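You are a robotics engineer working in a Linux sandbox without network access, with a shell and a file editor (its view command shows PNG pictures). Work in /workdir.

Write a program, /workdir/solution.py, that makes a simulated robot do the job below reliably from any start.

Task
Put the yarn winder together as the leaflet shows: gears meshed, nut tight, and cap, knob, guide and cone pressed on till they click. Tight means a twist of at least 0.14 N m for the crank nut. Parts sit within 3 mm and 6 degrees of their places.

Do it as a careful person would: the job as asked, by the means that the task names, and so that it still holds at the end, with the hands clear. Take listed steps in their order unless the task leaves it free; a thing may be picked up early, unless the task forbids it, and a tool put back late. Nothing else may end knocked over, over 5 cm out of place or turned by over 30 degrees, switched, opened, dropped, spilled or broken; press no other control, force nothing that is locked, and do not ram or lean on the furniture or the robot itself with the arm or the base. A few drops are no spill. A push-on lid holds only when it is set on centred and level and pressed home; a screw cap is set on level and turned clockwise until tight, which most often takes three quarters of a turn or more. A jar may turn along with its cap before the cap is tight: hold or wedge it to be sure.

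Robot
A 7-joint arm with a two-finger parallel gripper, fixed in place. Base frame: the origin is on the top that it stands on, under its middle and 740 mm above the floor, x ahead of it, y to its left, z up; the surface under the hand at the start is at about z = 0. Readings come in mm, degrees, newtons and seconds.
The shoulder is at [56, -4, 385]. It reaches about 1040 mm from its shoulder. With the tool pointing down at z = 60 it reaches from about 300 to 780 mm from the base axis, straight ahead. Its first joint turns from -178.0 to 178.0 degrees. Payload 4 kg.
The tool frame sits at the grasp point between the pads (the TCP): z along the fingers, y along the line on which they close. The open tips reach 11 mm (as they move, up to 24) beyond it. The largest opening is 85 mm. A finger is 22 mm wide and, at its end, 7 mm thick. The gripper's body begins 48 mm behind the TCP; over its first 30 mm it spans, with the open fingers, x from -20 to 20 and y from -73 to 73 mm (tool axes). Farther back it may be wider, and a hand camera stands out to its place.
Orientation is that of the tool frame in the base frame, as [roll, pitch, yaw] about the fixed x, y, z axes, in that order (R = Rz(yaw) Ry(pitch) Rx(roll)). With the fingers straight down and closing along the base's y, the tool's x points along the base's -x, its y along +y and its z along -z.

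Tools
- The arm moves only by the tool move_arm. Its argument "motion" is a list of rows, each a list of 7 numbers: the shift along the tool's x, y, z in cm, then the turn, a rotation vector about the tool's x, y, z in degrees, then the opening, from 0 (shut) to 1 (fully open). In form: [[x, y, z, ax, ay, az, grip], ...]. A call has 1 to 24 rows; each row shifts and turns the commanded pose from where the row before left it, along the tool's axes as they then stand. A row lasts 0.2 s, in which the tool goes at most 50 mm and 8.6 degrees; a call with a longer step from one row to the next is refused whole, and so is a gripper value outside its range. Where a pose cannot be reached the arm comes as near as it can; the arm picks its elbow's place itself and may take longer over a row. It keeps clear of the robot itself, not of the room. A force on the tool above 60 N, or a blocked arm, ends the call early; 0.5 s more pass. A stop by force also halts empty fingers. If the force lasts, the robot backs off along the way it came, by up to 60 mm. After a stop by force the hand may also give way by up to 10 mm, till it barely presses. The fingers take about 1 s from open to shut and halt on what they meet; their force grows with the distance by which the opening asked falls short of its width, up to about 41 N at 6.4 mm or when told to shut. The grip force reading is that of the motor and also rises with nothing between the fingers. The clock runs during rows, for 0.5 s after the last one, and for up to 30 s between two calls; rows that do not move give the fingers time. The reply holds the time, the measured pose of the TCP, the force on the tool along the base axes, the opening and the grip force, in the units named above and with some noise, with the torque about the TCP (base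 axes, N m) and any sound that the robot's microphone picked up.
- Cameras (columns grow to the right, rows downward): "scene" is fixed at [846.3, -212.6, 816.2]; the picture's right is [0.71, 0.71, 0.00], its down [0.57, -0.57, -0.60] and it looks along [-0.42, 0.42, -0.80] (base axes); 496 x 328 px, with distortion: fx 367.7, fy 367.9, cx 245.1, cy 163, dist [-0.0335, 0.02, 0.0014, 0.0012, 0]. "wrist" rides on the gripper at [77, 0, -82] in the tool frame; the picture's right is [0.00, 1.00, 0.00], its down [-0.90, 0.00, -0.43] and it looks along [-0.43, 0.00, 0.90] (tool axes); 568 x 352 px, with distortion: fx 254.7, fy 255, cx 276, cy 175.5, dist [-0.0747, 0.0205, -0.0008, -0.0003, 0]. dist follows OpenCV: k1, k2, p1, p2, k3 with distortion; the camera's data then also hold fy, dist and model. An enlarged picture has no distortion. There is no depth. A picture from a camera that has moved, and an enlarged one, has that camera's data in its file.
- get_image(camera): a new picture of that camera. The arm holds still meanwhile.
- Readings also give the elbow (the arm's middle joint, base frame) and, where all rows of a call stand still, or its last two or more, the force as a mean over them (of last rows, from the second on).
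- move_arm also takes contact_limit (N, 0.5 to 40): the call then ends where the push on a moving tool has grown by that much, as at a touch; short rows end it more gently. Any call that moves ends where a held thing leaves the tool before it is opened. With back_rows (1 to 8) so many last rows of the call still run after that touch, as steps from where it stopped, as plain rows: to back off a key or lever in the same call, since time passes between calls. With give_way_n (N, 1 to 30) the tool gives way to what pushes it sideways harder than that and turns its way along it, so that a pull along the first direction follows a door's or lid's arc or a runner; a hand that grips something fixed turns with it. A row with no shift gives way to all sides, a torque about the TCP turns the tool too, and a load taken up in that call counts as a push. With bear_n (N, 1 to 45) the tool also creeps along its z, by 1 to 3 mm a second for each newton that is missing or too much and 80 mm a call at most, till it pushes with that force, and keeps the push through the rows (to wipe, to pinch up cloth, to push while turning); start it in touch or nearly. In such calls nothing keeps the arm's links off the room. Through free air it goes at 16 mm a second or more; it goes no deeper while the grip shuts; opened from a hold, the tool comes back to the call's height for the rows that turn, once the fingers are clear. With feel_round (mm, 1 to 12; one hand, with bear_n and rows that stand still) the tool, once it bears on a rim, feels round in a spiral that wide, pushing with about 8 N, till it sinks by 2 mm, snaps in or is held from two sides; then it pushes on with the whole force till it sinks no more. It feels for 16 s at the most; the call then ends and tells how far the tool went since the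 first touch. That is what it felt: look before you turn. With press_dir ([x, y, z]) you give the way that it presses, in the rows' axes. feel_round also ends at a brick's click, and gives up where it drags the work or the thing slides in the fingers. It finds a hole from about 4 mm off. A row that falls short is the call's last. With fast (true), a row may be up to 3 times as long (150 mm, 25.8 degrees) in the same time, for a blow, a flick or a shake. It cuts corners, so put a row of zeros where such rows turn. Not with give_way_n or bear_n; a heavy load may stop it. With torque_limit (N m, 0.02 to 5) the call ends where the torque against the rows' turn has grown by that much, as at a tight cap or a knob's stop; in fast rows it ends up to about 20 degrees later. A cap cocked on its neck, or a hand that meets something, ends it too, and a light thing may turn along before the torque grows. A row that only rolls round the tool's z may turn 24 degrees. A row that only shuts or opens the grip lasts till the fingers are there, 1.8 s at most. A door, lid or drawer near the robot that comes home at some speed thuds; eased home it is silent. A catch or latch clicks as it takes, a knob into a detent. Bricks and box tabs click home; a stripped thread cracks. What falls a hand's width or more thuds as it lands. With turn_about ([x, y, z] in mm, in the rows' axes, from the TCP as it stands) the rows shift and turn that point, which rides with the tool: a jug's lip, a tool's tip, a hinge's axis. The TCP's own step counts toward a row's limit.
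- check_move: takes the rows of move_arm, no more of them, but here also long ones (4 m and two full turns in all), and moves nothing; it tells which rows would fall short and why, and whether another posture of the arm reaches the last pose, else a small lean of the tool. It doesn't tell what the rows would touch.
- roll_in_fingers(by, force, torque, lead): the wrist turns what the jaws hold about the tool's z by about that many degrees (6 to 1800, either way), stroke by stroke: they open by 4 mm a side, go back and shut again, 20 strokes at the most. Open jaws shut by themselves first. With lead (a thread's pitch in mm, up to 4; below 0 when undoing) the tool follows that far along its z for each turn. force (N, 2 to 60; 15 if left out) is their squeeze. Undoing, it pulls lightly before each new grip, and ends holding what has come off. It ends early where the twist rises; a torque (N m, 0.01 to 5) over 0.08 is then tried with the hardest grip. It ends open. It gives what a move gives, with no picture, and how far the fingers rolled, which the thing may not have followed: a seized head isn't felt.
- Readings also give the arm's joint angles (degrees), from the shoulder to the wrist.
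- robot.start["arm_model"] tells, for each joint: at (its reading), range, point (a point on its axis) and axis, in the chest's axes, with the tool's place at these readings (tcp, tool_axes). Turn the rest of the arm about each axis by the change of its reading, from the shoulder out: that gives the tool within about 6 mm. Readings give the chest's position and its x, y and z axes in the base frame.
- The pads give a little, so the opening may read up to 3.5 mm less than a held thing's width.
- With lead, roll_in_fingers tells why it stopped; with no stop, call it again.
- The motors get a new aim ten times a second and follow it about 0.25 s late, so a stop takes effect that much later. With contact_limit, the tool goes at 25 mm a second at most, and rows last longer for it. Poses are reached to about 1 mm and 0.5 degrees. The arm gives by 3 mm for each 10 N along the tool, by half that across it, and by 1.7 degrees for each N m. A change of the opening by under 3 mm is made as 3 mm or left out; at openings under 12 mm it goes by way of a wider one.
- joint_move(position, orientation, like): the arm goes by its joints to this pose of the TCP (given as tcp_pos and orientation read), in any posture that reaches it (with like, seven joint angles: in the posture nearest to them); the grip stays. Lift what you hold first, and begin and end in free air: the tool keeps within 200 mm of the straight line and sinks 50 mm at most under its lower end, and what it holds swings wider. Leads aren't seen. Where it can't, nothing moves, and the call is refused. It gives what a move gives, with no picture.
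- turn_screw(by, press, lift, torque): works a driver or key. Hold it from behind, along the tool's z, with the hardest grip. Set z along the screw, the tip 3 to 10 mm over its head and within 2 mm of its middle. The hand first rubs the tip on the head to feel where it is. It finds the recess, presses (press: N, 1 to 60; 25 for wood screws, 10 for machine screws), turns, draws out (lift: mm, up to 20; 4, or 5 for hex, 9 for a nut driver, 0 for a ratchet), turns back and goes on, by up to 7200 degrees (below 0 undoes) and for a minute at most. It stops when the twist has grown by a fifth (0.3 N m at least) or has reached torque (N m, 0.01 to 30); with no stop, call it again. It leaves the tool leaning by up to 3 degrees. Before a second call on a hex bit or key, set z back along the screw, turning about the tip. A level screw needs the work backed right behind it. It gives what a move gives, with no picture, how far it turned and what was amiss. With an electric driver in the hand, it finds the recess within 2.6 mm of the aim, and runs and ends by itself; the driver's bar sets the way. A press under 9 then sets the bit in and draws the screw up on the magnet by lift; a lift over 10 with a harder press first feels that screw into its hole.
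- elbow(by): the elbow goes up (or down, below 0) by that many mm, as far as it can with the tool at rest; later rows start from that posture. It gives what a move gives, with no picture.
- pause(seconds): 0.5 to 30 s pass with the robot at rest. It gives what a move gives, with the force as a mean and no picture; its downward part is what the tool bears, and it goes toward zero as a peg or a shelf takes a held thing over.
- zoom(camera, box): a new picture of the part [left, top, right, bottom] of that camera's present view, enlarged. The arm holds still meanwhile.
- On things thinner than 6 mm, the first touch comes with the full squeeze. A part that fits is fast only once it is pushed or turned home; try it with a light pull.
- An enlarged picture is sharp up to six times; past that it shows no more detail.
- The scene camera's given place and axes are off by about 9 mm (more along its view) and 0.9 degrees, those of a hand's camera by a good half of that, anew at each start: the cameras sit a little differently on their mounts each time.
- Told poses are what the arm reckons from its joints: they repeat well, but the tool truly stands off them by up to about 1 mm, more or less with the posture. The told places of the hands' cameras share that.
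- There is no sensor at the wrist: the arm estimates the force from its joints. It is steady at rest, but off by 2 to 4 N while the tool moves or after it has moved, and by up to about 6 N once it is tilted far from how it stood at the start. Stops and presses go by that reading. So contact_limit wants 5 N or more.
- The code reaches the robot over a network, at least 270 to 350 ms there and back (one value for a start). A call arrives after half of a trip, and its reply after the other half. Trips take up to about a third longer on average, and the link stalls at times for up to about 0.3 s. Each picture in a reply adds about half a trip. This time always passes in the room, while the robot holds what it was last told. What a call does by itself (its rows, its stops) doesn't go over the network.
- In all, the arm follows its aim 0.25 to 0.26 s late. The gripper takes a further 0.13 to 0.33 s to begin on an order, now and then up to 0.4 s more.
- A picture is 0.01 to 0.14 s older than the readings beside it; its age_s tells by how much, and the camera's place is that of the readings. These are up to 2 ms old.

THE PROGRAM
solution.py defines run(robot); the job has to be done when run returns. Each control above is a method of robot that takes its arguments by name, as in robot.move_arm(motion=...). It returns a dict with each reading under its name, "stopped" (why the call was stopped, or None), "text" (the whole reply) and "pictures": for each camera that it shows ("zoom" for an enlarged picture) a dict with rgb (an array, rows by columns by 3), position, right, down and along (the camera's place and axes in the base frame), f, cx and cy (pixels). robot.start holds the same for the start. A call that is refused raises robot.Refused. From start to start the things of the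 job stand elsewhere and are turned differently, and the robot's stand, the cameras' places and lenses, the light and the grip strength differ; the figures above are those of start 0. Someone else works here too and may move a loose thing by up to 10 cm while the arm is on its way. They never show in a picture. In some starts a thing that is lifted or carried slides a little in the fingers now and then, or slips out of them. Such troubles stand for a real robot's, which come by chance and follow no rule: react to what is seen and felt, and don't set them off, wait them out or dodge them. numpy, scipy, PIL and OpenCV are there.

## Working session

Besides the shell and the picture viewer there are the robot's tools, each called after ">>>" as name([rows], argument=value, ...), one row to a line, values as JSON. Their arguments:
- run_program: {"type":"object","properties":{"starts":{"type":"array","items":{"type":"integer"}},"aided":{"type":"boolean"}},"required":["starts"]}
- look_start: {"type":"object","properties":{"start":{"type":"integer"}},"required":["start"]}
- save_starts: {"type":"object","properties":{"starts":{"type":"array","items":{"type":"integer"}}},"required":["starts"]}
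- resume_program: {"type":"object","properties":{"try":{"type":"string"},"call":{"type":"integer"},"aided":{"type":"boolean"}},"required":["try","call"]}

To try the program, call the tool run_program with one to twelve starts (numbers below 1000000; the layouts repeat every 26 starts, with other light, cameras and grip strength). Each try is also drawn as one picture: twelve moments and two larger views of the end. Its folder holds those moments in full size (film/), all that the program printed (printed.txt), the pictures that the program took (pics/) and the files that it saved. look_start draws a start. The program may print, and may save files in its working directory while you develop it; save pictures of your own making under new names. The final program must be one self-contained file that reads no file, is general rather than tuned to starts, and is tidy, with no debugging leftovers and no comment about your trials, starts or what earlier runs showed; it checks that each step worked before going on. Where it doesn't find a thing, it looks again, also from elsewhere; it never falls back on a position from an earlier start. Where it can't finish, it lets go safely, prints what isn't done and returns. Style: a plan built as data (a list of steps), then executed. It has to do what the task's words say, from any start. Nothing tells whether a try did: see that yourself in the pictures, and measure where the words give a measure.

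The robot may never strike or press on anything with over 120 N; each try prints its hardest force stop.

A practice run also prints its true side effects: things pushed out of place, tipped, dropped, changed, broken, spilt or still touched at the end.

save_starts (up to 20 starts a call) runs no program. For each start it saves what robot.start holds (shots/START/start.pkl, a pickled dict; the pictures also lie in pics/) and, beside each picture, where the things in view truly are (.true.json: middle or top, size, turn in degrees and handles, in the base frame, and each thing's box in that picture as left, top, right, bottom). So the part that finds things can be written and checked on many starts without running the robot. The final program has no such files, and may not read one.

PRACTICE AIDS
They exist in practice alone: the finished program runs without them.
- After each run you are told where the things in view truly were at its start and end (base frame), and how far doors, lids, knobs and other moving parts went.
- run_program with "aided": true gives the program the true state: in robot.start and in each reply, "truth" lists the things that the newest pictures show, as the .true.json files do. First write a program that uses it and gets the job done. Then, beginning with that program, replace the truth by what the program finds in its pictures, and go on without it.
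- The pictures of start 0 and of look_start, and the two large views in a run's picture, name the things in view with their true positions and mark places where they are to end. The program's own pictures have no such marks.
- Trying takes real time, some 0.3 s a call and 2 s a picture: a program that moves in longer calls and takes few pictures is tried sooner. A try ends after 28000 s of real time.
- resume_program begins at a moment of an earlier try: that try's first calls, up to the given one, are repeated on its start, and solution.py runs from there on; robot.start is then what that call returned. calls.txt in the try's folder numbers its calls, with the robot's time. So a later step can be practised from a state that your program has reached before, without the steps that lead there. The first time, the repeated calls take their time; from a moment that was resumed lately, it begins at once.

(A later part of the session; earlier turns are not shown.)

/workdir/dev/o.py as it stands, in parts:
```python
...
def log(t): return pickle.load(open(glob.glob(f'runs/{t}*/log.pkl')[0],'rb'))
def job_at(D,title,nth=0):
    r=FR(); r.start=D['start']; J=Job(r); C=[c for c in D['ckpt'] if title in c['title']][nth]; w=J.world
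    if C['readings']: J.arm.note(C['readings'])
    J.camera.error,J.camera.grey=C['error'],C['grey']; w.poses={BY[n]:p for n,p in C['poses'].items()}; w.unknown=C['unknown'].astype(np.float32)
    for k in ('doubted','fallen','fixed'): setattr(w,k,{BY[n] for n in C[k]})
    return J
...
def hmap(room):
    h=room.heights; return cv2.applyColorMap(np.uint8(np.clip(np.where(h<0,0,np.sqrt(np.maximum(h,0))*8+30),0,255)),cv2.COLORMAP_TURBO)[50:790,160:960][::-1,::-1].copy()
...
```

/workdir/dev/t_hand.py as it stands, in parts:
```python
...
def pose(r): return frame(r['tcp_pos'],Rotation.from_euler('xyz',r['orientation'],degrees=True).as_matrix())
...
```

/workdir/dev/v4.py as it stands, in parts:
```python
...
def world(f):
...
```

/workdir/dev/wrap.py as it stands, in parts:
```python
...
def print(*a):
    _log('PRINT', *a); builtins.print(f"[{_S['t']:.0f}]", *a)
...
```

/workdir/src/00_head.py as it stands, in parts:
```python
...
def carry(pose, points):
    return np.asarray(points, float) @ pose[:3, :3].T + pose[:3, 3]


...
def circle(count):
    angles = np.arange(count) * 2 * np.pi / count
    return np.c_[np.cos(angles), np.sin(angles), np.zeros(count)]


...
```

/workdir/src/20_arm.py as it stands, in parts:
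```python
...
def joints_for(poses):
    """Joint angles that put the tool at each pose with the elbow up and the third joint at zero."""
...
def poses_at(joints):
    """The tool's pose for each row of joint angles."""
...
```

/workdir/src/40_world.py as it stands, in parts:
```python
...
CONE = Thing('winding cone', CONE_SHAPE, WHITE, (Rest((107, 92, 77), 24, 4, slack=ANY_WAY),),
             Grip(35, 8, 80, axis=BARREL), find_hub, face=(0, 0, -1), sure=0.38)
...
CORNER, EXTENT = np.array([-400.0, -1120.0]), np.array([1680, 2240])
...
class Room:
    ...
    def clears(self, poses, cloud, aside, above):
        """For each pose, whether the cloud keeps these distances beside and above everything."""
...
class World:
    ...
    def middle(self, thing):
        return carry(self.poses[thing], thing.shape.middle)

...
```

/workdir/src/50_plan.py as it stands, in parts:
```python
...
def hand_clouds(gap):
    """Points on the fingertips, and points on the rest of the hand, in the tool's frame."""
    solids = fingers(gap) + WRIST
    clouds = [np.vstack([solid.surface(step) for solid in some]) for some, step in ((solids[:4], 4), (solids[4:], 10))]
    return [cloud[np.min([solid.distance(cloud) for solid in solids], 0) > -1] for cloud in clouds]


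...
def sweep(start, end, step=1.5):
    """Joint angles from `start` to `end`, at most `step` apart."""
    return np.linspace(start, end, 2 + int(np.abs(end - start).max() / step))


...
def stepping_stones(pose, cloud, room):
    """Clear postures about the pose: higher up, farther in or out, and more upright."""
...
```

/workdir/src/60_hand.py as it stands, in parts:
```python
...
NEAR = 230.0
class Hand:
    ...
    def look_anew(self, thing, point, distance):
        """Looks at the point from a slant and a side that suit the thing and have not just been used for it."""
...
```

```bash
cd /workdir && cat > dev/d6.py <<'E'
exec(open('dev/o.py').read())
D=log('023_start8'); J=job_at(D,'cone'); H=J.hand; J.arm.aim=J.arm.pose; print(J.arm.joints,J.arm.pose[:3,3])
def travel(goal,opening=0):
    global G; G=goal
H.travel=travel; H.look_anew(CONE,J.world.middle(CONE),NEAR); print(G,joints_for(G))
room=J.world.room(); cloud=np.vstack(hand_clouds(45))
S=stepping_stones(poses_at(J.arm.joints)[0],cloud,room); T=stepping_stones(G,cloud,room); print(len(S),len(T)); print(S.round())
for s in S:
    P=poses_at(sweep(J.arm.joints,s)); print(room.clears(P,cloud,16,14).mean().round(2),P[:,2,2].max().round(2),end=' | ')
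pts=carry(J.arm.pose,cloud)
im=hmap(room); 
for p in pts[::5]: cv2.circle(im,(int(799-((p[1]-CORNER[1])/2-160)),int(739-((p[0]-CORNER[0])/2-50))),1,(255,255,255))
cv2.imwrite('out/a.png',im)
E
python3 dev/d6.py; grep -B22 "===== press on the cone" runs/023_start8/log.txt | cut -c1-200
```

```text
[107.5  61.4  -4.3 128.4  77.6  55.  167.2] [197.3 295.1  96.1]
[[  0.48  -0.87  -0.13 545.79]
 [ -0.84  -0.5    0.22  42.85]
 [ -0.26   0.    -0.97 172.5 ]
 [  0.     0.     0.     1.  ]] [[ -2.89  44.59   0.    88.06 -15.1   56.56 -47.74]]
39 29
[[  65.   33.    0.  140.   -0.    7.  -65.]
 [  65.   35.    0.  129.   -0.   15.  -65.]
 [  82.   46.    0.  109.   55.   33. -131.]
 [  65.   45.    0.  100.   -0.   35.  -65.]
 [  65.   28.    0.  139.   -0.   13.  -65.]
 [  90.   36.    0.  135.   72.   29. -160.]
 [  65.   31.    0.  129.   -0.   20.  -65.]
 [  82.   43.    0.  109.   51.   35. -126.]
 [  65.   42.    0.  100.   -0.   38.  -65.]
 [  65.   21.    0.  137.   -0.   22.  -65.]
 [  90.   29.    0.  134.   60.   32. -146.]
 [  65.   25.    0.  127.   -0.   27.  -65.]
 [  82.   38.    0.  108.   46.   39. -120.]
 [  65.   38.    0.   98.   -0.   43.  -65.]
 [  97.   16.    0.  140.   48.   37. -139.]
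 [  65.   12.    0.  134.   -0.   34.  -65.]
 [ 111.   38.    0.  132.   63.   58. -168.]
 [  90.   20.    0.  131.   47.   38. -131.]
 [  65.   18.    0.  124.   -0.   38.  -65.]
 [  86.   25.    0.  122.   45.   40. -123.]
 [  65.   24.    0.  113.   -0.   42.  -65.]
 [  82.   33.    0.  106.   40.   45. -112.]
 [  65.   34.    0.   96.   -0.   51.  -65.]
 [  97.    4.    0.  134.   35.   51. -121.]
 [  65.    3.    0.  126.   -0.   51.  -65.]
 [ 111.   26.    0.  129.   56.   66. -155.]
 [  90.   11.    0.  126.   36.   50. -116.]
 [  65.   11.    0.  117.   -0.   52.  -65.]
 [  86.   17.    0.  117.   36.   51. -110.]
 [  65.   18.    0.  107.   -0.   55.  -65.]
 [  82.   26.    0.  101.   34.   54. -103.]
 [  65.   28.    0.   90.   -0.   62.  -65.]
 [ 111.   15.    0.  124.   51.   76. -140.]
 [  90.    3.    0.  116.   30.   64. -105.]
 [  65.    5.    0.  107.   -0.   68.  -65.]
 [  86.   10.    0.  108.   30.   64. -100.]
 [  65.   13.    0.   98.   -0.   70.  -65.]
 [  82.   21.    0.   93.   30.   65.  -94.]
 [  65.   24.    0.   81.   -0.   75.  -65.]]
0.19 -0.59 | 0.57 -0.59 | 0.55 -0.59 | 0.54 -0.59 | 0.22 -0.59 | 0.33 -0.59 | 0.71 -0.59 | 0.54 -0.59 | 0.51 -0.59 | 0.76 -0.59 | 0.34 -0.59 | 0.82 -0.59 | 0.54 -0.59 | 0.4 -0.59 | 0.76 -0.59 | 0.85 -0.59 | 0.65 -0.57 | 0.6 -0.59 | 0.81 -0.59 | 0.54 -0.59 | 0.46 -0.59 | 0.54 -0.59 | 0.4 -0.59 | 0.83 -0.59 | 0.82 -0.59 | 0.39 -0.56 | 0.78 -0.59 | 0.79 -0.59 | 0.55 -0.59 | 0.46 -0.59 | 0.51 -0.59 | 0.46 -0.59 | 0.23 -0.53 | 0.53 -0.59 | 0.67 -0.58 | 0.45 -0.59 | 0.62 -0.58 | 0.49 -0.59 | 0.69 -0.58 | [ 631.6 #257]     move_ 9 {'contact_limit': 9} [699.5 329.5  54. ] tilt 56 F [-2.2  2.2  2.5] g 24.8  
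[ 633.2 #258]     move_ 1  [699.5 329.6  54.2] tilt 56 F [-2.4  2.   2.7] g 16.0  
[ 634.6 #259]     move_ 3  [699.8 328.9  78.6] tilt 56 F [-2.2  1.3  0.1] g 16.0  
[ 635.9 #260]     move_ 2  [699.3 329.  103.8] tilt 56 F [-1.3  4.2  0.1] g 16.0  
[ 635.9 #260] REFUSED joint_move was refused: it found no way there; nothing moved
[ 638.3 #261]     joint 0  [706.4 366.1 122.1] tilt 52 F [-1.2  2.6 -0.2] g 16.0 [ 42  63   0  84 -74 -33  28] 
[ 640.1 #262]     joint 0  [681.6 389.3 130.8] tilt 46 F [0.1 2.6 0.1] g 16.0 [ 40  58   0  90 -58 -20  12] 
[ 641.9 #263]     joint 0  [633.3 385.2 133.2] tilt 38 F [-0.4  3.   0.5] g 16.0 [ 36  52   1  95 -39  -7  -6] 
[ 645.4 #264]     joint 0  [433.1 191.1 148.6] tilt 0 F [-3.   3.1  1.9] g 16.0 [ 28  36   1 111   0  32 -43] 
[ 652.3 #265]     joint 0  [298.3 177.5 104.4] tilt 35 F [-0.6  1.1  2.5] g 16.0 [ 64  48  -1 121  44  43  60] 
[ 660.5 #266]     joint 0  [241.6 294.8 107.1] tilt 54 F [-2.3  4.4  0.7] g 16.0 [103  60   0 132  86  53 165] 
[ 661.8 #267]     move_ 2  [241.9 294.8 102.6] tilt 54 F [-2.4  2.3  1.2] g 16.0  
[ 661.8 #268] INHAND yarn guide moved [0. 0. 0.] [0. 0. 0.] true-pred [-0.6 -0.2 -1.3] tilt 1 pred 0 grip 39.8
[ 663.6 #269]     move_ 2  [241.6 294.9  93.5] tilt 54 F [-1.8  2.   2.1] g 16.0  
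[ 666.8 #270]     move_ 12 {'contact_limit': 8} [242.8 295.1  67.4] tilt 55 F [0.9 2.5 7.1] g 16.0  
[ 666.8 #270] threaded 0.3 off [1.4 0.2]
[ 668.5 #271]     move_ 4  [242.9 295.1  67.3] tilt 55 F [-2.1  2.5 12.3] g 16.0  
[ 670.1 #272]     move_ 4  [243.1 295.1  66.3] tilt 55 F [-4.5  0.9 14.8] g 16.0  ['heard: snap']
[ 670.1 #272] let go at [256.9 295.3  15.9] in base [-118.7    0.3   15.9]
[ 671.8 #273]     move_ 4  [243.1 295.1  66.3] tilt 55 F [-0.5  3.2  9.1] g 16.0  
[ 673.6 #274]     move_ 1  [243.1 295.   66.2] tilt 55 F [-2.5  2.8  0.3] g 25.6  
[ 675.8 #275]     move_ 7  [197.3 295.1  96.1] tilt 54 F [-1.5  2.2  1.6] g 25.6  
[ 675.8 #275] ===== press on the cone cpu 51
```

View /workdir/out/a.png

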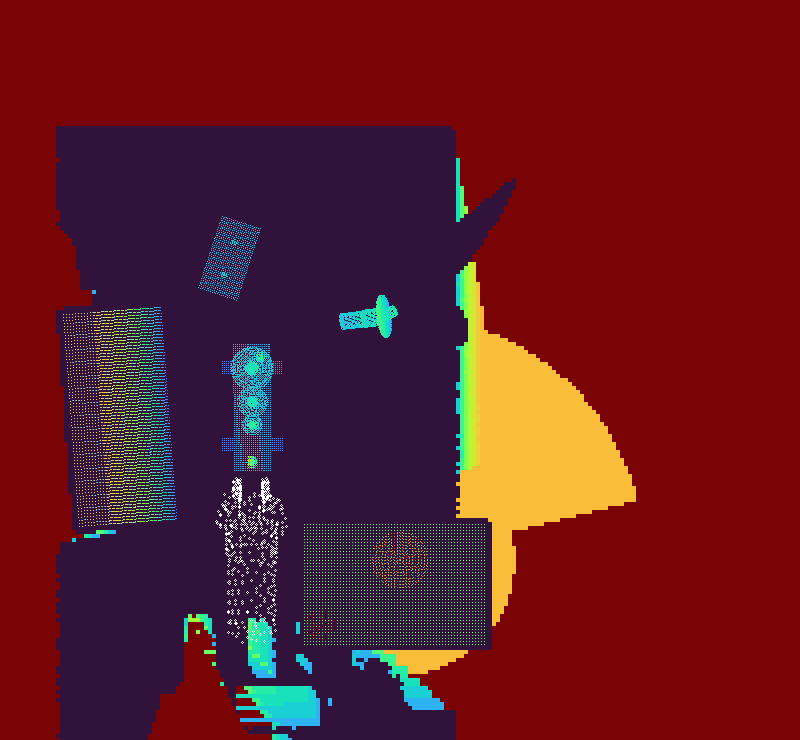

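```bash
cd /workdir && wc -l src/*.py && cat src/00_head.py src/10_shapes.py src/20_arm.py
```

```text
  101 src/00_head.py
  242 src/10_shapes.py
  136 src/20_arm.py
  268 src/30_vision.py
  386 src/40_world.py
  266 src/50_plan.py
  174 src/60_hand.py
  297 src/70_job.py
 1870 total
"""Puts the yarn winder together as its leaflet shows.

The hand camera surveys the table and is calibrated on the winder's base. Each part is then found
by its colour, measured by fitting its outline, taken with a grasp that is planned clear of
everything else, and fitted by feel. Lengths are in mm, angles in degrees and forces in N; a pose
is a 4 x 4 matrix in the robot's base frame.
"""
import contextlib
import functools
import itertools
import math
from dataclasses import dataclass, field, replace

import cv2
import numpy as np
from scipy import fft, ndimage, optimize
from scipy.sparse import csgraph
from scipy.spatial.transform import Rotation

UP = np.array([0.0, 0.0, 1.0])


class Setback(Exception):
    """Something did not go as planned; the step may be tried again."""


# ------------------------------------------------------------------------------------- geometry

def frame(place=(0, 0, 0), axes=None):
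    pose = np.eye(4)
    pose[:3, 3] = place
    if axes is not None:
        pose[:3, :3] = axes
    return pose


def turn(*vector):
    """The rotation matrix of a rotation vector given in degrees."""
    return cv2.Rodrigues(np.radians(np.array(vector, float)))[0]


def turn_of(axes):
    return np.degrees(Rotation.from_matrix(axes).as_rotvec())


def spun(pose, angle):
    """The pose turned about its own z."""
    return pose @ frame(axes=turn(0, 0, angle))


def shifted(pose, shift):
    return frame(pose[:3, 3] + shift, pose[:3, :3])


def inverse(pose):
    return frame(-pose[:3, 3] @ pose[:3, :3], pose[:3, :3].T)


def carry(pose, points):
    return np.asarray(points, float) @ pose[:3, :3].T + pose[:3, 3]


def unit(vectors):
    return vectors / (np.linalg.norm(vectors, axis=-1, keepdims=True) + 1e-12)


def length(vector):
    return float(np.linalg.norm(vector))


def angle_between(a, b):
    return math.degrees(math.acos(np.clip(unit(a) @ unit(b), -1, 1)))


def heading(vector):
    return math.degrees(math.atan2(vector[1], vector[0]))


def wrapped(angle):
    return (angle + 180) % 360 - 180


def pointing(yaw, tilt):
    """Axes whose z leans by `tilt` from the vertical towards the heading `yaw`."""
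    return turn(0, 0, yaw) @ turn(0, tilt, 0)


def circle(count):
    angles = np.arange(count) * 2 * np.pi / count
    return np.c_[np.cos(angles), np.sin(angles), np.zeros(count)]


def line(start, end, step=30.0, swing=8.0):
    """Poses from `start` (left out) straight to `end`, at most `step` mm and `swing` deg apart."""
    shift = end[:3, 3] - start[:3, 3]
    twist = turn_of(start[:3, :3].T @ end[:3, :3])
    count = max(1, math.ceil(max(length(shift) / step, length(twist) / swing)))
    return [frame(start[:3, 3] + shift * t, start[:3, :3] @ turn(*twist * t))
            for t in np.arange(1, count + 1) / count]


# --------------------------------------------------------------------------------------- shapes

class Solid:
    """A box, or a cylinder about its z: what clearances and lines of sight are reckoned with."""

    def __init__(self, pose, half, is_round=False):
        self.pose, self.half, self.is_round = pose, np.array(half, float), is_round
        self.back = inverse(pose)
        rim = circle(16) if is_round else np.array([[1, 1, 0], [-1, 1, 0], [-1, -1, 0], [1, -1, 0]])
        self.corners = carry(pose, np.vstack([rim - UP, rim + UP]) * self.half)

    def moved(self, pose):
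        return Solid(pose @ self.pose, self.half, self.is_round)

    def distance(self, points):
        local = np.abs(carry(self.back, points))
        if self.is_round:
            over = np.stack([np.hypot(local[..., 0], local[..., 1]) - self.half[0],
                             local[..., 2] - self.half[2]], -1)
        else:
            over = local - self.half
        return np.linalg.norm(np.maximum(over, 0), axis=-1) + np.minimum(over.max(-1), 0)

    def hides(self, points, eye):
        """Whether the solid stands between each point and the eye."""
        origin = carry(self.back, eye)
        rays = carry(self.back, points) - origin + 1e-9
        ends = np.stack([(-self.half - origin) / rays, (self.half - origin) / rays])
        enter, leave = ends.min(0).max(-1), ends.max(0).min(-1)
        if self.is_round:
            a, b = (rays[:, :2] ** 2).sum(1), rays[:, :2] @ origin[:2]
            root = np.sqrt(np.maximum(b * b - a * (origin[:2] @ origin[:2] - self.half[0] ** 2), 0))
            enter, leave = np.maximum(enter, (-b - root) / a), np.minimum(leave, (root - b) / a)
        return np.maximum(enter, 0) < np.minimum(leave, 1 - 1.5 / np.linalg.norm(rays, axis=1))

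    def surface(self, step):
        spans = [np.linspace(-h, h, math.ceil(2 * h / step) + 1) for h in self.half]
        if self.is_round:
            radius, top = self.half[0], self.half[2]
            rings = [(radius, z) for z in spans[2]]
            rings += [(r, z) for r in np.arange(radius - step, 0, -step) for z in (-top, top)]
            local = np.vstack([circle(math.ceil(6.3 * r / step) + 2) * r + UP * z for r, z in rings])
        else:
            local = np.stack(np.meshgrid(*spans), -1).reshape(-1, 3)
            local = local[(np.abs(local) > self.half - 1e-6).any(1)]
        return carry(self.pose, local)


def box(xs, ys, zs, pose=frame()):
    spans = np.array([xs, ys, zs], float)
    return Solid(pose @ frame(spans.mean(1)), np.abs(spans[:, 1] - spans[:, 0]) / 2)


def drum(radius, low, high, pose=frame()):
    return Solid(pose @ frame(UP * (low + high) / 2), (radius, radius, (high - low) / 2), True)


class Lathe:
    """A turned form. Its profile lists (radius, height): outwards, up the side, and inwards."""

    def __init__(self, profile, pose=frame(), lowest_edge=-1.0):
        self.profile, self.pose, self.back = np.array(profile, float), pose, inverse(pose)
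        self.steps = np.diff(self.profile, axis=0)
        normals = unit(self.steps[:, ::-1] * (1, -1))
        points, tangents, sides, marks = [], [], [], []
        for i, (radius, z) in enumerate(self.profile[1:-1]):
            if z >= lowest_edge:
                rim = circle(int(np.clip(3.2 * radius, 14, 64)))
                points.append(rim * radius + UP * z)
                tangents.append(np.cross(UP, rim))
                sides.append(np.stack([rim * n[0] + UP * n[1] for n in normals[i:i + 2]], 1))
                marks.append(np.full(len(rim), normals[i] @ normals[i + 1] < 0.8))
        self.rims = [np.concatenate(part) for part in (points, tangents, sides, marks)]
        self.walls = np.array([(*(start + step * t), step[0] / step[1])
                               for start, step in zip(self.profile, self.steps)
                               if step[1] > 1.4 and start[1] >= lowest_edge
                               for t in (np.arange(0.5, step[1] / 2.2) * 2.2 / step[1])]).reshape(-1, 3)

    def edges(self, eye):
        """Points, tangents and outward normals (zero at a crease) of the edges that face the eye."""
        eye = carry(self.back, eye)
        points, tangents, outward = facing_edges(*self.rims, eye)
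        radius, z, slope = self.walls.T
        cosine = (radius + slope * (eye[2] - z)) / (math.hypot(eye[0], eye[1]) + 1e-9)
        seen = np.abs(cosine) < 1
        for side in (-1, 1):
            angle = math.atan2(eye[1], eye[0]) + side * np.arccos(cosine[seen])
            out = np.c_[np.cos(angle), np.sin(angle), 0 * angle]
            points = np.vstack([points, out * radius[seen, None] + UP * z[seen, None]])
            tangents = np.vstack([tangents, out * slope[seen, None] + UP])
            outward = np.vstack([outward, out])
        axes = self.pose[:3, :3].T
        return carry(self.pose, points), tangents @ axes, outward @ axes

    def contains(self, points):
        local = carry(self.back, points)
        radius, z = np.hypot(local[..., 0], local[..., 1]), local[..., 2]
        inside = np.zeros(z.shape, bool)
        for (r0, z0), (dr, dz) in zip(self.profile, self.steps):
            if dz:
                inside ^= ((z0 > z) != (z0 + dz > z)) & (radius + 0.15 * np.sign(dz) < r0 + (z - z0) * dr / dz)
        return inside


class Slab:
    """A box whose straight edges are fitted, apart from those that lie on the table."""

    def __init__(self, solid, step=6.0):
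        self.solid = solid
        rows = []
        for along, a, b in ((0, 1, 2), (1, 0, 2), (2, 0, 1)):
            for side_a, side_b in itertools.product((-1, 1), (1,) if along < 2 else (-1, 1)):
                normals = np.eye(3)[[a, b]] * [[side_a], [side_b]]
                for t in np.arange(step / 2 - solid.half[along], solid.half[along] - 2, step):
                    rows.append((normals.sum(0) * solid.half + np.eye(3)[along] * t, np.eye(3)[along], normals))
        points, tangents, sides = map(np.array, zip(*rows))
        axes = solid.pose[:3, :3].T
        self.rims = carry(solid.pose, points), tangents @ axes, sides @ axes, np.zeros(len(rows), bool)

    def edges(self, eye):
        return facing_edges(*self.rims, eye)

    def contains(self, points):
        return self.solid.distance(points) < -0.2


def facing_edges(points, tangents, sides, creased, eye):
    facing = np.einsum('nsk,nk->ns', sides, eye - points) > 0
    outline = facing[:, 0] != facing[:, 1]
    seen = outline | (facing[:, 0] & creased)
    return points[seen], tangents[seen], (unit(sides.sum(1)) * outline[:, None])[seen]


class Shape:
    """A rigid thing: exact `forms` for fitting its edges, and `solids` for its bulk."""

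    def __init__(self, forms, solids, step=3.0):
        self.forms, self.solids = forms, solids
        self.bulk = sorted((solid for solid in solids if solid.half[:2].min() > 4.8), key=lambda solid: -solid.half.prod())
        self.cloud = np.vstack([solid.surface(step) for solid in solids])
        self.middle = (self.cloud.min(0) + self.cloud.max(0)) / 2
        self.radius = np.linalg.norm(self.cloud - self.middle, axis=1).max()

    def edges(self, eye):
        """The edges that the shape does not hide itself: points, tangents, outward normals."""
        points, tangents, outward = map(np.vstack, zip(*(form.edges(eye) for form in self.forms)))
        reach = np.cumsum(np.linspace(0.8, 3.0, 40))
        rays = points[:, None] + unit(eye - points)[:, None] * reach[reach < 2 * self.radius, None]
        seen = ~np.any([form.contains(rays).any(1) for form in self.forms], axis=0)
        return points[seen], tangents[seen], outward[seen]


def rounded_top(radius, top, rounding):
    return [(radius - rounding * (1 - math.cos(a)), top - rounding * (1 - math.sin(a)))
            for a in np.radians([0, 30, 60, 90])] + [(0, top)]


def bore_mouth(radius, depth):
    return [(0, depth), (radius, depth), (radius, 1.1), (radius + 1.1, 0)]


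def pin(radius, low, top):
    return [(radius, low), (radius, top - 1.1), (radius - 1.1, top), (0, top)]


def wheel(root, hub, *extras):
    profile = [(5.15, 0), (root, 0), (root, 10), (hub, 10), (hub, 24), (6.2, 24), (5.15, 22.9), (5.15, 0)]
    return Shape([Lathe(profile, lowest_edge=8)], [drum(root + 4.6, 0, 10), drum(hub, 10, 24), *extras])


def at_x(x):
    return frame((x, 0, 0))


# The base's frame lies on the table under the idler's axle; its x points to the crank's axle.
SOCKET, SPINDLE, AXLE, CRANK = at_x(-120.4), at_x(-45.4), at_x(0), at_x(67.8)
WASHER = [(0, 16), (10, 16), (10, 18)]
PLATE = box((-136, 115.5), (-36.2, 36.2), (0, 15.6))
TABS = [box((x - 12, x + 12), (side * 36, side * 59.5), (0, 3)) for x in (-84.5, 70) for side in (-1, 1)]
BASE_SHAPE = Shape(
    [Lathe(WASHER + pin(4, 18, 50), SPINDLE), Lathe(WASHER + pin(5, 18, 52.5), AXLE),
     Lathe(WASHER + [(5, 18), (5, 42)] + pin(2.95, 42, 56), CRANK),
     Lathe([(0, 16), (10.9, 16), (10.9, 36), (6.2, 36), (4.7, 34.5), (4.7, 18), (0, 18)], SOCKET), Slab(PLATE)],
    [PLATE, *TABS, drum(4, 16, 50, SPINDLE), drum(5, 16, 52.5, AXLE), drum(5, 16, 42, CRANK),
     drum(3, 42, 56, CRANK), drum(11, 16, 36, SOCKET)], step=4)

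LANDMARKS = np.vstack([PLATE.corners[4:], [(-120.4, 0, 36), (-45.4, 0, 50), (0, 0, 52.5), (67.8, 0, 56)]])

BLOCK_BODY = box((-75, 75), (-40, 40), (0, 20))
BLOCK_HOLES = [frame((x, 0, 4)) for x in (-49.5, 49.5)]
BLOCK_SHAPE = Shape([Slab(BLOCK_BODY)], [BLOCK_BODY, drum(5, 20, 33, at_x(-35)), drum(5, 20, 33, at_x(35))], step=4)

# The leaflet's frame lies under the middle of its lower edge; it leans back towards +y.
LEAFLET_SHAPE = Shape([], [box((-212, 212), (0, 297), (-3, 0), frame(axes=turn(63.5, 0, 0))),
                           box((-212, 212), (0, 195), (0, 3)), box((-212, 212), (135, 195), (0, 265))], step=6)

CRANK_PIN = frame((28, 0, 10))
BARREL = frame((0, 0, 24), turn(0, 22, 0))
EYELET = np.array([(8.8 * math.sin(a), 0.9 * a, 119.9 - 8.8 * math.cos(a)) for a in np.linspace(0, 8, 40)])

SMALL_GEAR_SHAPE = Shape(
    [Lathe([(0, 0), (14.9, 0), (14.9, 10), (9.5, 10), (9.5, 40)] + pin(5, 40, 54), lowest_edge=8)],
    [drum(19.5, 0, 10), drum(9.5, 10, 40), drum(5, 40, 54)])
IDLER_SHAPE = wheel(24.9, 9.5)
CRANK_GEAR_SHAPE = wheel(37.2, 10.8, drum(3.5, 0, 16, CRANK_PIN))
PIN_SHAPE = Shape([Lathe([(0, 0)] + pin(3.35, 0, 16))], [drum(3.4, 0, 16)])
NUT_SHAPE = Shape([Lathe([(3.2, 0), (12.8, 0), (12.8, 14.5), (3.2, 14.5), (3.2, 0)])], [drum(13, 0, 15)])
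CAP_SHAPE = Shape([Lathe(bore_mouth(5, 10) + [(9, 0)] + rounded_top(9, 15, 2.8))], [drum(9, 0, 15)])
KNOB_SHAPE = Shape([Lathe(bore_mouth(3.7, 15) + [(8.45, 0)] + rounded_top(8.45, 40, 3.8))], [drum(8.5, 0, 40)])
GUIDE_SHAPE = Shape(
    [Lathe([(0, 0), (3.4, 0), (4.5, 1.1), (4.5, 16), (8, 16), (8, 49), (3.5, 55), (1.7, 55), (1.7, 109), (0, 109)])],
    [drum(4.5, 0, 16), drum(8, 16, 53), drum(1.8, 53, 109), box((-11, 11), (-1, 8), (109, 131))])
CONE_SHAPE = Shape(
    [Lathe([(0, 0), (41.8, 0), (41.8, 4.1), (17.8, 4.1), (14.6, 83), (16, 84), (16, 88), (14, 90), (0, 90)], BARREL),
     Lathe(bore_mouth(5.2, 13) + [(10.45, 0), (10.45, 28), (0, 28)])],
    [drum(42, 0, 4, BARREL), drum(17.3, 4, 44, BARREL), drum(15.8, 44, 90, BARREL), drum(10.5, 0, 24)])

STAND = Shape([], [box((-110, 130), (-170, 190), (0, 102)), drum(55, 0, 440, at_x(60)),
                   drum(30, 0, 900, frame((-70, 160, 0)))], step=6)


def fingertip(gap):
    """How far the fingertips reach beyond the TCP at this opening."""
    return 11 + 0.95 * (math.sqrt(57.1 ** 2 - (gap / 2 - 5) ** 2) - 43)


def fingers(gap):
    """The fingers at this opening, in the tool's frame; the first four solids are their tips."""
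    half, tip = gap / 2, fingertip(gap)
    link = frame((0, half + 25, tip - 51), turn(-140 - 1.1 * half, 0, 0))
    finger = [box((-11, 11), (half, half + 7.5), (tip - 38, tip)),
              box((-11, 11), (half, half + 12.5), (tip - 42, tip - 6)),
              box((-19, 19), (half + 2, half + 16), (-70, tip - 39)),
              box((-14, 14), (half + 2, half + 30), (tip - 60, tip - 42)),
              box((-14, 14), (-8, 8), (-6, 55), link)]
    both = [solid.moved(spun(frame(), angle)) for solid in finger for angle in (0, 180)]
    return both + [box((-20, 20), (-62, 62), (-95, -60))]


WRIST = [drum(40, -110, -64), drum(47, -345, -100), box((-68, -35), (-22, 22), (-135, -75)),
         box((-17, 17), (-25, 25), (-38, 2), frame((77, 0, -82), turn(0, -25.5, 0))),
         box((30, 80), (-15, 15), (-135, -98)), box((30, 85), (-50, 50), (-195, -135))]


# ------------------------------------------------------------------------------------------ arm

SHOULDER = np.array([60.0, 0.0, 384.8])
UPPER_ARM, FOREARM, HAND = 420.7, 314.3, 309.5
ELBOW_OFFSET = np.array([0, 12.5, 0])
JOINT_RANGES = np.array([(-120, 120), (0, 115), (-90, 90), (14, 143), (-175, 175), (-113, 113), (-170, 170)])
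DOWN = np.diag([1.0, -1.0, -1.0])
WIDEST = 85.0
GIVE = np.array([0.15, 0.15, 0.3])


def joints_for(poses):
    """Joint angles that put the tool at each pose with the elbow up and the third joint at zero."""
    poses = np.reshape(poses, (-1, 4, 4))
    wrist = poses[:, :3, 3] - HAND * poses[:, :3, 2] - SHOULDER
    bend = np.arccos(np.clip(((wrist ** 2).sum(1) - UPPER_ARM ** 2 - FOREARM ** 2)
                             / (2 * UPPER_ARM * FOREARM), -1, 1))
    swing = np.arctan2(wrist[:, 1], wrist[:, 0])
    lean = (np.arctan2(np.hypot(wrist[:, 0], wrist[:, 1]), wrist[:, 2])
            - np.arctan2(FOREARM * np.sin(bend), UPPER_ARM + FOREARM * np.cos(bend)))
    forearm = Rotation.from_euler('ZY', np.c_[swing, lean + bend])
    along = forearm.apply(poses[:, :3, 2], inverse=True)
    roll = np.arctan(-along[:, 1] / (along[:, 0] + 1e-9)) * (np.abs(along[:, 1]) > 0.02)
    pitch = np.arctan2(along[:, 0] * np.cos(roll) - along[:, 1] * np.sin(roll), along[:, 2])
    across = (forearm * Rotation.from_euler('ZY', np.c_[-roll, pitch])).apply(poses[:, :3, 0], inverse=True)
    return np.degrees(np.c_[swing, lean, 0 * lean, bend, roll, pitch, np.arctan2(across[:, 1], -across[:, 0])])


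def poses_at(joints):
    """The tool's pose for each row of joint angles."""
    swing, lean, twist, bend, roll, pitch, spin = np.radians(np.reshape(joints, (-1, 7))).T
    upper = Rotation.from_euler('ZYZ', np.c_[swing, lean, -twist])
    forearm = upper * Rotation.from_euler('YZ', np.c_[bend, -roll])
    poses = np.tile(np.eye(4), (len(swing), 1, 1))
    poses[:, :3, :3] = (forearm * Rotation.from_euler('YZ', np.c_[pitch, np.pi - spin])).as_matrix()
    elbow = upper.apply(UP * UPPER_ARM + ELBOW_OFFSET) - Rotation.from_rotvec(np.outer(swing, UP)).apply(ELBOW_OFFSET)
    poses[:, :3, 3] = SHOULDER + elbow + forearm.apply(UP * FOREARM) + HAND * poses[:, :3, 2]
    return poses


def leeway(joints):
    """For each row of joint angles, how far it stays from the limits; below 0 is out of reach."""
    return np.minimum(joints - JOINT_RANGES[:, 0], JOINT_RANGES[:, 1] - joints).min(-1)


class Arm:
    """The robot's controls in terms of poses. `pose` is where the tool is, `aim` where it is told to be."""

    def __init__(self, robot):
        self.robot = robot
        self.clicks = 0
        self.note(robot.start)
        self.aim, self.opening = self.pose, min(self.gap, WIDEST)

    def note(self, reply):
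        self.pose = frame(reply['tcp_pos'], Rotation.from_euler('xyz', reply['orientation'], degrees=True).as_matrix())
        self.gap, self.joints = reply['finger_gap'], np.array(reply['joint angles'])
        self.force, self.text = np.array(reply['force']), reply['text']
        self.clicks += sum(row.startswith('heard') and ('snap' in row or 'click' in row)
                           for row in self.text.splitlines())

    def call(self, control, **arguments):
        try:
            reply = getattr(self.robot, control)(**arguments)
        except self.robot.Refused as refusal:
            raise Setback(f'{control} was refused: {refusal}') from None
        if 'tcp_pos' in reply:
            self.note(reply)
        return reply

    def give(self, force):
        """How far the tool gives way to the force."""
        axes = self.pose[:3, :3]
        return axes @ (GIVE * (force @ axes))

    def follow(self, poses, rest=1, **options):
        """Moves through the poses and rests for some rows. Tells whether something stopped it."""
        poses = np.array([*poses, *[[self.aim, *poses][-1]] * rest])
        for some in np.array_split(poses, math.ceil(len(poses) / 24)):
            steps = [inverse(before) @ after for before, after in zip([self.aim, *some], some)]
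            rows = [np.r_[step[:3, 3] / 10, turn_of(step[:3, :3]), self.opening / WIDEST].tolist() for step in steps]
            stopped = self.call('move_arm', motion=rows, **options)['stopped']
            fell_short = 'out of reach' in self.text
            if stopped or fell_short:
                self.aim = self.pose
                if fell_short:
                    self.swing(self.pose, self.joints)
                return True
            self.aim = some[-1]
        return False

    def go(self, *poses):
        """Goes straight to each of the poses in turn. Tells whether something stopped it."""
        return self.follow([between for a, b in zip([self.aim, *poses], poses) for between in line(a, b)])

    def slide(self, shift, step=30.0, rest=1):
        """Shifts the aim by at most `step` mm a row. Tells whether something stopped it."""
        return self.follow(line(self.aim, shifted(self.aim, shift), step), rest)

    def feel(self, pose, force, step=2.5):
        """Goes slowly towards the pose. Tells whether it ended at a touch."""
        start = self.aim
        touched = self.follow(line(start, pose, step, 3.0), rest=0, contact_limit=force)
        if touched:
            way = unit((pose - start)[:3, 3])
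            self.aim = shifted(start, way * (way @ (self.pose - start)[:3, 3]))
        return touched

    def bear(self, force, idle):
        """Shifts the aim so that the hand presses straight down with the force; `idle` is the reading in free air."""
        self.slide(self.give(self.force - idle - UP * force), 1.5, rest=2)

    def creep(self, poses, force, idle, **options):
        """Moves through the poses while it creeps down to keep up the force."""
        stopped = self.follow(poses, rest=3, bear_n=force, press_dir=(-self.aim[2, :3]).tolist(), **options)
        self.aim = self.pose if stopped else shifted(self.pose, -self.give(self.force - idle))

    def screw(self, angle, twist, pitch):
        """Turns what stands between the fingers by up to the angle. Tells whether the twist was reached."""
        self.call('roll_in_fingers', by=angle, force=30, torque=twist, lead=pitch)
        self.aim, self.opening = self.pose, self.gap
        return 'twist' in self.text

    def jaws(self, opening):
        self.opening = float(min(opening, WIDEST))
        self.follow([])

    def swing(self, pose, joints):
        """Goes by the joints to the pose, in this posture. Tells whether something stopped it."""
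        angles = Rotation.from_matrix(pose[:3, :3]).as_euler('xyz', degrees=True)
        stopped = self.call('joint_move', position=pose[:3, 3].tolist(), orientation=angles.tolist(),
                            like=joints.tolist())['stopped']
        self.aim = self.pose if stopped else pose
        return bool(stopped)
```

```bash
cd /workdir && cat src/50_plan.py
```

```text
# ------------------------------------------------------------------------------------- planning

STANDOFF = 55.0
PLAY = 9.0
SLANTS = (0, 18, 36, 45, 54, 63, 72, 90, 108, 126, 144)
BERTHS = ((16, 14), (8, 6), (2, 1))
SIGHT = turn(0, -15, 0) @ UP
LOOK_AXES = np.array([pointing(yaw, tilt) @ turn(0, 0, roll) @ DOWN for tilt in (0, 15, 30, 45, 60)
                      for yaw in range(0, 360, 30 if tilt else 360) for roll in range(0, 360, 20)])


@functools.cache
def hand_clouds(gap):
    """Points on the fingertips, and points on the rest of the hand, in the tool's frame."""
    solids = fingers(gap) + WRIST
    clouds = [np.vstack([solid.surface(step) for solid in some]) for some, step in ((solids[:4], 4), (solids[4:], 10))]
    return [cloud[np.min([solid.distance(cloud) for solid in solids], 0) > -1] for cloud in clouds]


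@dataclass
class Holds:
    """Ways to hold a part at one width: the tool's poses in the part's frame, and their costs."""
    width: float
    poses: np.ndarray
    costs: np.ndarray


@functools.cache
def side_holds(part, slants):
    """The holds across the part's round stretch, with the hand slanting from its axis within these bounds."""
    grip, found = part.grip, []
    tip = fingertip(grip.width)
    axis = np.outer(np.arange(grip.low, grip.high, 0.5), UP)
    for slant, depth, rise in itertools.product(SLANTS, (-3, 0, 2, 4, 8, 13), (0, 4, 10, 26, 46)):
        axes = turn(0, slant, 0) @ DOWN
        height = grip.low + rise - depth * axes[2, 2] + 11 * abs(axes[2, 0])
        pose = frame(UP * height, axes) @ frame(UP * (depth - tip))
        across, _, along = carry(inverse(pose), axis).T
        held = (np.abs(across) < 10) & (along < tip - 1) & (along > tip - 36)
        if held.sum() >= 12 and slants[0] <= slant <= slants[1] and (slant or not depth):
            cost = 0.3 * rise + max(0, 20 - held.sum() / 2) + 3 * max(0, 0.25 * grip.width - (tip - along[held]).mean())
            for flip, price in ((180, 0), (0, 25)) if slant else ((0, 0),):
                found += [(spun(grip.axis, angle) @ spun(pose, flip), cost + price) for angle in range(0, 360, 15)]
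    return Holds(grip.width, np.reshape([pose for pose, _ in found], (-1, 4, 4)), np.array([cost for _, cost in found]))


@functools.cache
def end_holds(part):
    """The holds with a pad on each end of the part."""
    span = part.grip.ends
    found = [(frame(UP * span / 2, turn(0, 0, angle) @ turn(side, 0, 0)) @ frame((aside, 0, 5 - fingertip(span))), abs(aside))
             for angle in range(0, 360, 10) for side in (-90, 90) for aside in (-7, -4, 0, 4, 7)]
    return Holds(span, *map(np.array, zip(*found)))


def strain(poses):
    """How awkward it is for the arm to work at each pose; infinite where it cannot."""
    costs = np.full(len(poses), np.inf)
    tilts = np.degrees(np.arccos(np.clip(-poses[:, 2, 2], -1, 1)))
    poses, tilts = poses[tilts < 80], tilts[(chosen := tilts < 80)]
    if chosen.any():
        raised = poses + frame(UP * 60) - frame()
        spare = np.min([leeway(joints_for(some)) for some in (poses, poses @ frame(-UP * STANDOFF), raised)], 0)
        costs[chosen] = np.where(spare < 0, np.inf, np.maximum(15 - spare, 0) + (tilts / 16) ** 2 + 30 * np.abs(poses[:, 2, 1]))
    return costs


def effort(poses, joints):
    """The cost of the time that the arm takes from these joint angles to each pose."""
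    return 0.05 * np.abs(joints_for(poses) - joints).max(1)


def crowding(poses, opening, room):
    """How close the open hand comes to other things at each pose; infinite where it may touch."""
    tips, body = hand_clouds(opening)
    costs = np.zeros(len(poses))
    for snag in room.snags:
        is_near = np.linalg.norm((poses - snag)[:, :3, 3], axis=1) < 80
        costs += 20 * is_near * (np.linalg.norm((poses - snag)[:, :3, :3], axis=(1, 2)) < 0.6)
    for cloud, aside, above, price in ((tips, 2, 1.3, np.inf), (body, 8, 5, np.inf), (body - UP * STANDOFF, 8, 5, np.inf),
                                       (tips, 4, 1.3, 25), (tips, 8, 1.3, 8), (body, 16, 12, 10)):
        left = np.isfinite(costs)
        costs[left] += np.where(room.clears(poses[left], cloud, aside, above), 0, price)
    return costs


def fouling(part, holds, opening):
    """Infinite for each hold in which the open hand would meet the part itself."""
    costs = np.zeros(len(holds))
    for cloud, margin in zip(hand_clouds(opening), (1.2, 6)):
        points = cloud[cloud[:, 2] > -170] @ holds[:, :3, :3].transpose(0, 2, 1) + holds[:, None, :3, 3]
        for solid in part.shape.solids:
            costs[solid.distance(points).min(1) < margin] = np.inf
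    return costs


def cheapest(costs, further, count=1):
    """The `count` least of the finite sums of `costs` and `further(indices)`, as indices and sums.

    `further` is slow and never below zero, so it is reckoned only as far as it can matter.
    """
    order = np.argsort(costs)[:np.isfinite(costs).sum()]
    sums = np.full(len(costs), np.inf)
    for start in range(0, len(order), 100):
        batch = order[start:start + 100]
        if (sums <= costs[batch[0]]).sum() >= count:
            break
        sums[batch] = costs[batch] + further(batch)
    best = np.argsort(sums)[:min(count, np.isfinite(sums).sum())]
    return best, sums[best]


@dataclass
class Transfer:
    """A hold on a part, at some width, and the poses to take the part from and to."""
    part: Thing
    width: float
    hold: np.ndarray
    source: np.ndarray
    target: np.ndarray
    cost: float


def picks(part, pose, holds, room, joints, count):
    """The best of the holds for taking the part where it is."""
    poses, opening = pose @ holds.poses, holds.width + PLAY

    def further(some):
        costs = crowding(poses[some], opening, room)
        costs[np.isfinite(costs)] += fouling(part, holds.poses[some[np.isfinite(costs)]], opening)
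        return costs

    best, costs = cheapest(holds.costs + strain(poses) + effort(poses, joints), further, count)
    return Holds(holds.width, holds.poses[best], costs)


def transfer(part, pose, holds, targets, wishes, room):
    """The best pair of a hold and a target for the part at `pose`, or None."""
    if not len(holds.poses):
        return None
    poses = (targets @ holds.poses[:, None]).reshape(-1, 4, 4)
    starts = np.repeat(joints_for(pose @ holds.poses), len(targets), 0)
    best, costs = cheapest((holds.costs[:, None] + wishes).ravel() + strain(poses),
                           lambda some: effort(poses[some], starts[some]) + crowding(poses[some], holds.width + PLAY, room))
    if not len(best):
        return None
    hold, target = divmod(best[0], len(targets))
    return Transfer(part, holds.width, holds.poses[hold], pose, targets[target], costs[0])


def parking(part, near, room):
    """Poses in which the part can be left on free table and taken up again easily, and their costs."""
    spots = grid(16, SHOULDER[:2] - (300, 700), (1000, 1400)).reshape(-1, 3)
    spare = room.space(spots) - part.shape.radius
    costs = (0.03 * np.linalg.norm(spots - near, axis=1) + 0.4 * np.maximum(80 - spare, 0)
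             + 0.3 * np.maximum(np.abs(np.linalg.norm(spots - SHOULDER * (1, 1, 0), axis=1) - 490) - 80, 0))
    costs[spare < 25] = np.inf
    targets, wishes = [], []
    for _ in range(3):
        spot, cost = spots[costs.argmin()], costs.min()
        costs[np.linalg.norm(spots - spot, axis=1) < 120] = np.inf
        for tilt in (rest.tilts[0] for rest in part.rests if not rest.floor and rest is not UPSIDE_DOWN):
            for away, roll in itertools.product(range(-150, 181, 30) if tilt else (0,), range(0, 360, 15)):
                axes = pointing(heading(SHOULDER - spot) + away, tilt) @ turn(0, 0, roll) @ part.grip.axis[:3, :3].T
                targets.append(shifted(part.laid(axes), spot))
                wishes.append(cost + 0.8 * angle_between(axes[:, 2], UP) + (0.3 * abs(abs(away) - 75) if tilt else 0))
    return np.array(targets), np.array(wishes)


def layings(part, pose, room, joints):
    """Transfers that lay the part elsewhere on the table: the best first, and each unlike those before."""
    targets, wishes = parking(part, carry(pose, part.shape.middle), room)
    kinds = [side_holds(part, (0, 72)), side_holds(part, (73, 180))] + ([end_holds(part)] if part.grip.ends else [])
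    choices = [picks(part, pose, holds, room, joints, 60) for holds in kinds]
    last = pose
    while True:
        wishes[(np.linalg.norm((targets - last)[:, :3, 3], axis=1) < 50) & (targets[:, :3, 2] @ last[:3, 2] > 0.8)] = np.inf
        plans = [plan for holds in choices if (plan := transfer(part, pose, holds, targets, wishes, room))]
        if not plans:
            return
        plan = min(plans, key=lambda plan: plan.cost)
        last = plan.target
        yield plan


def viewpoint(point, distance, wish, camera, joints, room, blockers):
    """The best pose from which to look at the point; `wish` prices the ways back to the camera and the joints."""
    axes = np.tile(LOOK_AXES, (3, 1, 1))
    stretch = np.repeat([1.0, 1.25, 1.6], len(LOOK_AXES))
    eyes = point - axes @ SIGHT * distance * stretch[:, None]
    poses = np.tile(frame(), (len(axes), 1, 1))
    poses[:, :3, :3], poses[:, :3, 3] = axes, eyes - axes @ camera.place[:3, 3]
    costs = strain(poses) + effort(poses, joints) + 40 * (stretch - 1) + wish(-axes @ SIGHT, joints_for(poses))
    cloud = np.vstack(hand_clouds(45))

    def further(some):
        hidden = np.any([solid.hides(eyes[some], point + UP * 4) for solid in blockers], 0)
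        return 60 * hidden + np.where(room.clears(poses[some], cloud, 24, 24), 0, np.inf)

    best, _ = cheapest(costs, further)
    if not len(best):
        raise Setback('there is no place to look from')
    return poses[best[0]]


def sweep(start, end, step=1.5):
    """Joint angles from `start` to `end`, at most `step` apart."""
    return np.linspace(start, end, 2 + int(np.abs(end - start).max() / step))


def way_out(pose, cloud, room):
    """The lowest pose straight above this one at which the hand is clear, and the berth that it has there."""
    poses = np.array([shifted(pose, UP * rise) for rise in range(0, 105, 5)])
    poses = poses[leeway(joints_for(poses)) > -3]
    for aside, above in BERTHS:
        clear = room.clears(poses, cloud, aside + 6, above + 3)
        if clear.any():
            return poses[clear.argmax()], (aside, above)
    return [pose, *poses][-1], (0, -TALL)


def stepping_stones(pose, cloud, room):
    """Clear postures about the pose: higher up, farther in or out, and more upright."""
    out = unit((pose[:3, 3] - SHOULDER) * (1, 1, 0))
    righting = unit(np.cross(pose[:3, 2], -UP)) * angle_between(pose[:3, 2], -UP)
    poses = np.array([frame(pose[:3, 3] + UP * rise + out * reach, turn(*righting * share) @ pose[:3, :3])
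                      for rise in (20, 45, 80, 130, 200, 280) for reach in (-300, -150, -60, 0, 60, 150)
                      for share in ((0, 0.5, 1) if length(righting) > 20 else (1,))])
    joints = joints_for(poses)
    return joints[(leeway(joints) > 0) & ((poses[:, :3, 3] - SHOULDER) @ out > 200) & room.clears(poses, cloud, *BERTHS[0])]


def route(ends, berths, cloud, room):
    """The postures to pass on a low, quick and clear way between two; near each end its own berth will do."""
    nodes = np.vstack([ends, *(stepping_stones(pose, cloud, room) for pose in poses_at(ends))])
    places = poses_at(nodes)[:, :3, 3]
    costs = 25 + np.abs(nodes[:, None] - nodes).max(-1) + 0.25 * np.abs(places[:, None, 2] - places[:, 2])

    def are_clear(poses):
        clear = room.clears(poses, cloud, *BERTHS[0])
        for place, berth in zip(places, berths):
            near = ~clear & (np.linalg.norm(poses[:, :3, 3] - place, axis=1) < 70)
            clear[near] = room.clears(poses[near], cloud, *berth)
        return clear.all() and poses[:, 2, 2].max() < -0.1

    @functools.cache
    def is_clear(a, b):
        poses = poses_at(sweep(nodes[a], nodes[b]))
        return are_clear(poses[::8]) and are_clear(poses)

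    for _ in range(1500):
        onward = csgraph.dijkstra(costs, indices=1, return_predecessors=True)[1]
        if onward[0] < 0:
            break
        path = [0]
        while path[-1] != 1:
            path.append(onward[path[-1]])
        blocked = [leg for leg in zip(path, path[1:]) if not is_clear(*leg)]
        if not blocked:
            return nodes[path[1:]]
        for a, b in blocked:
            costs[[a, b]] += 2
            costs[a, b] = costs[b, a] = np.inf
    raise Setback('there is no clear way for the hand')
```

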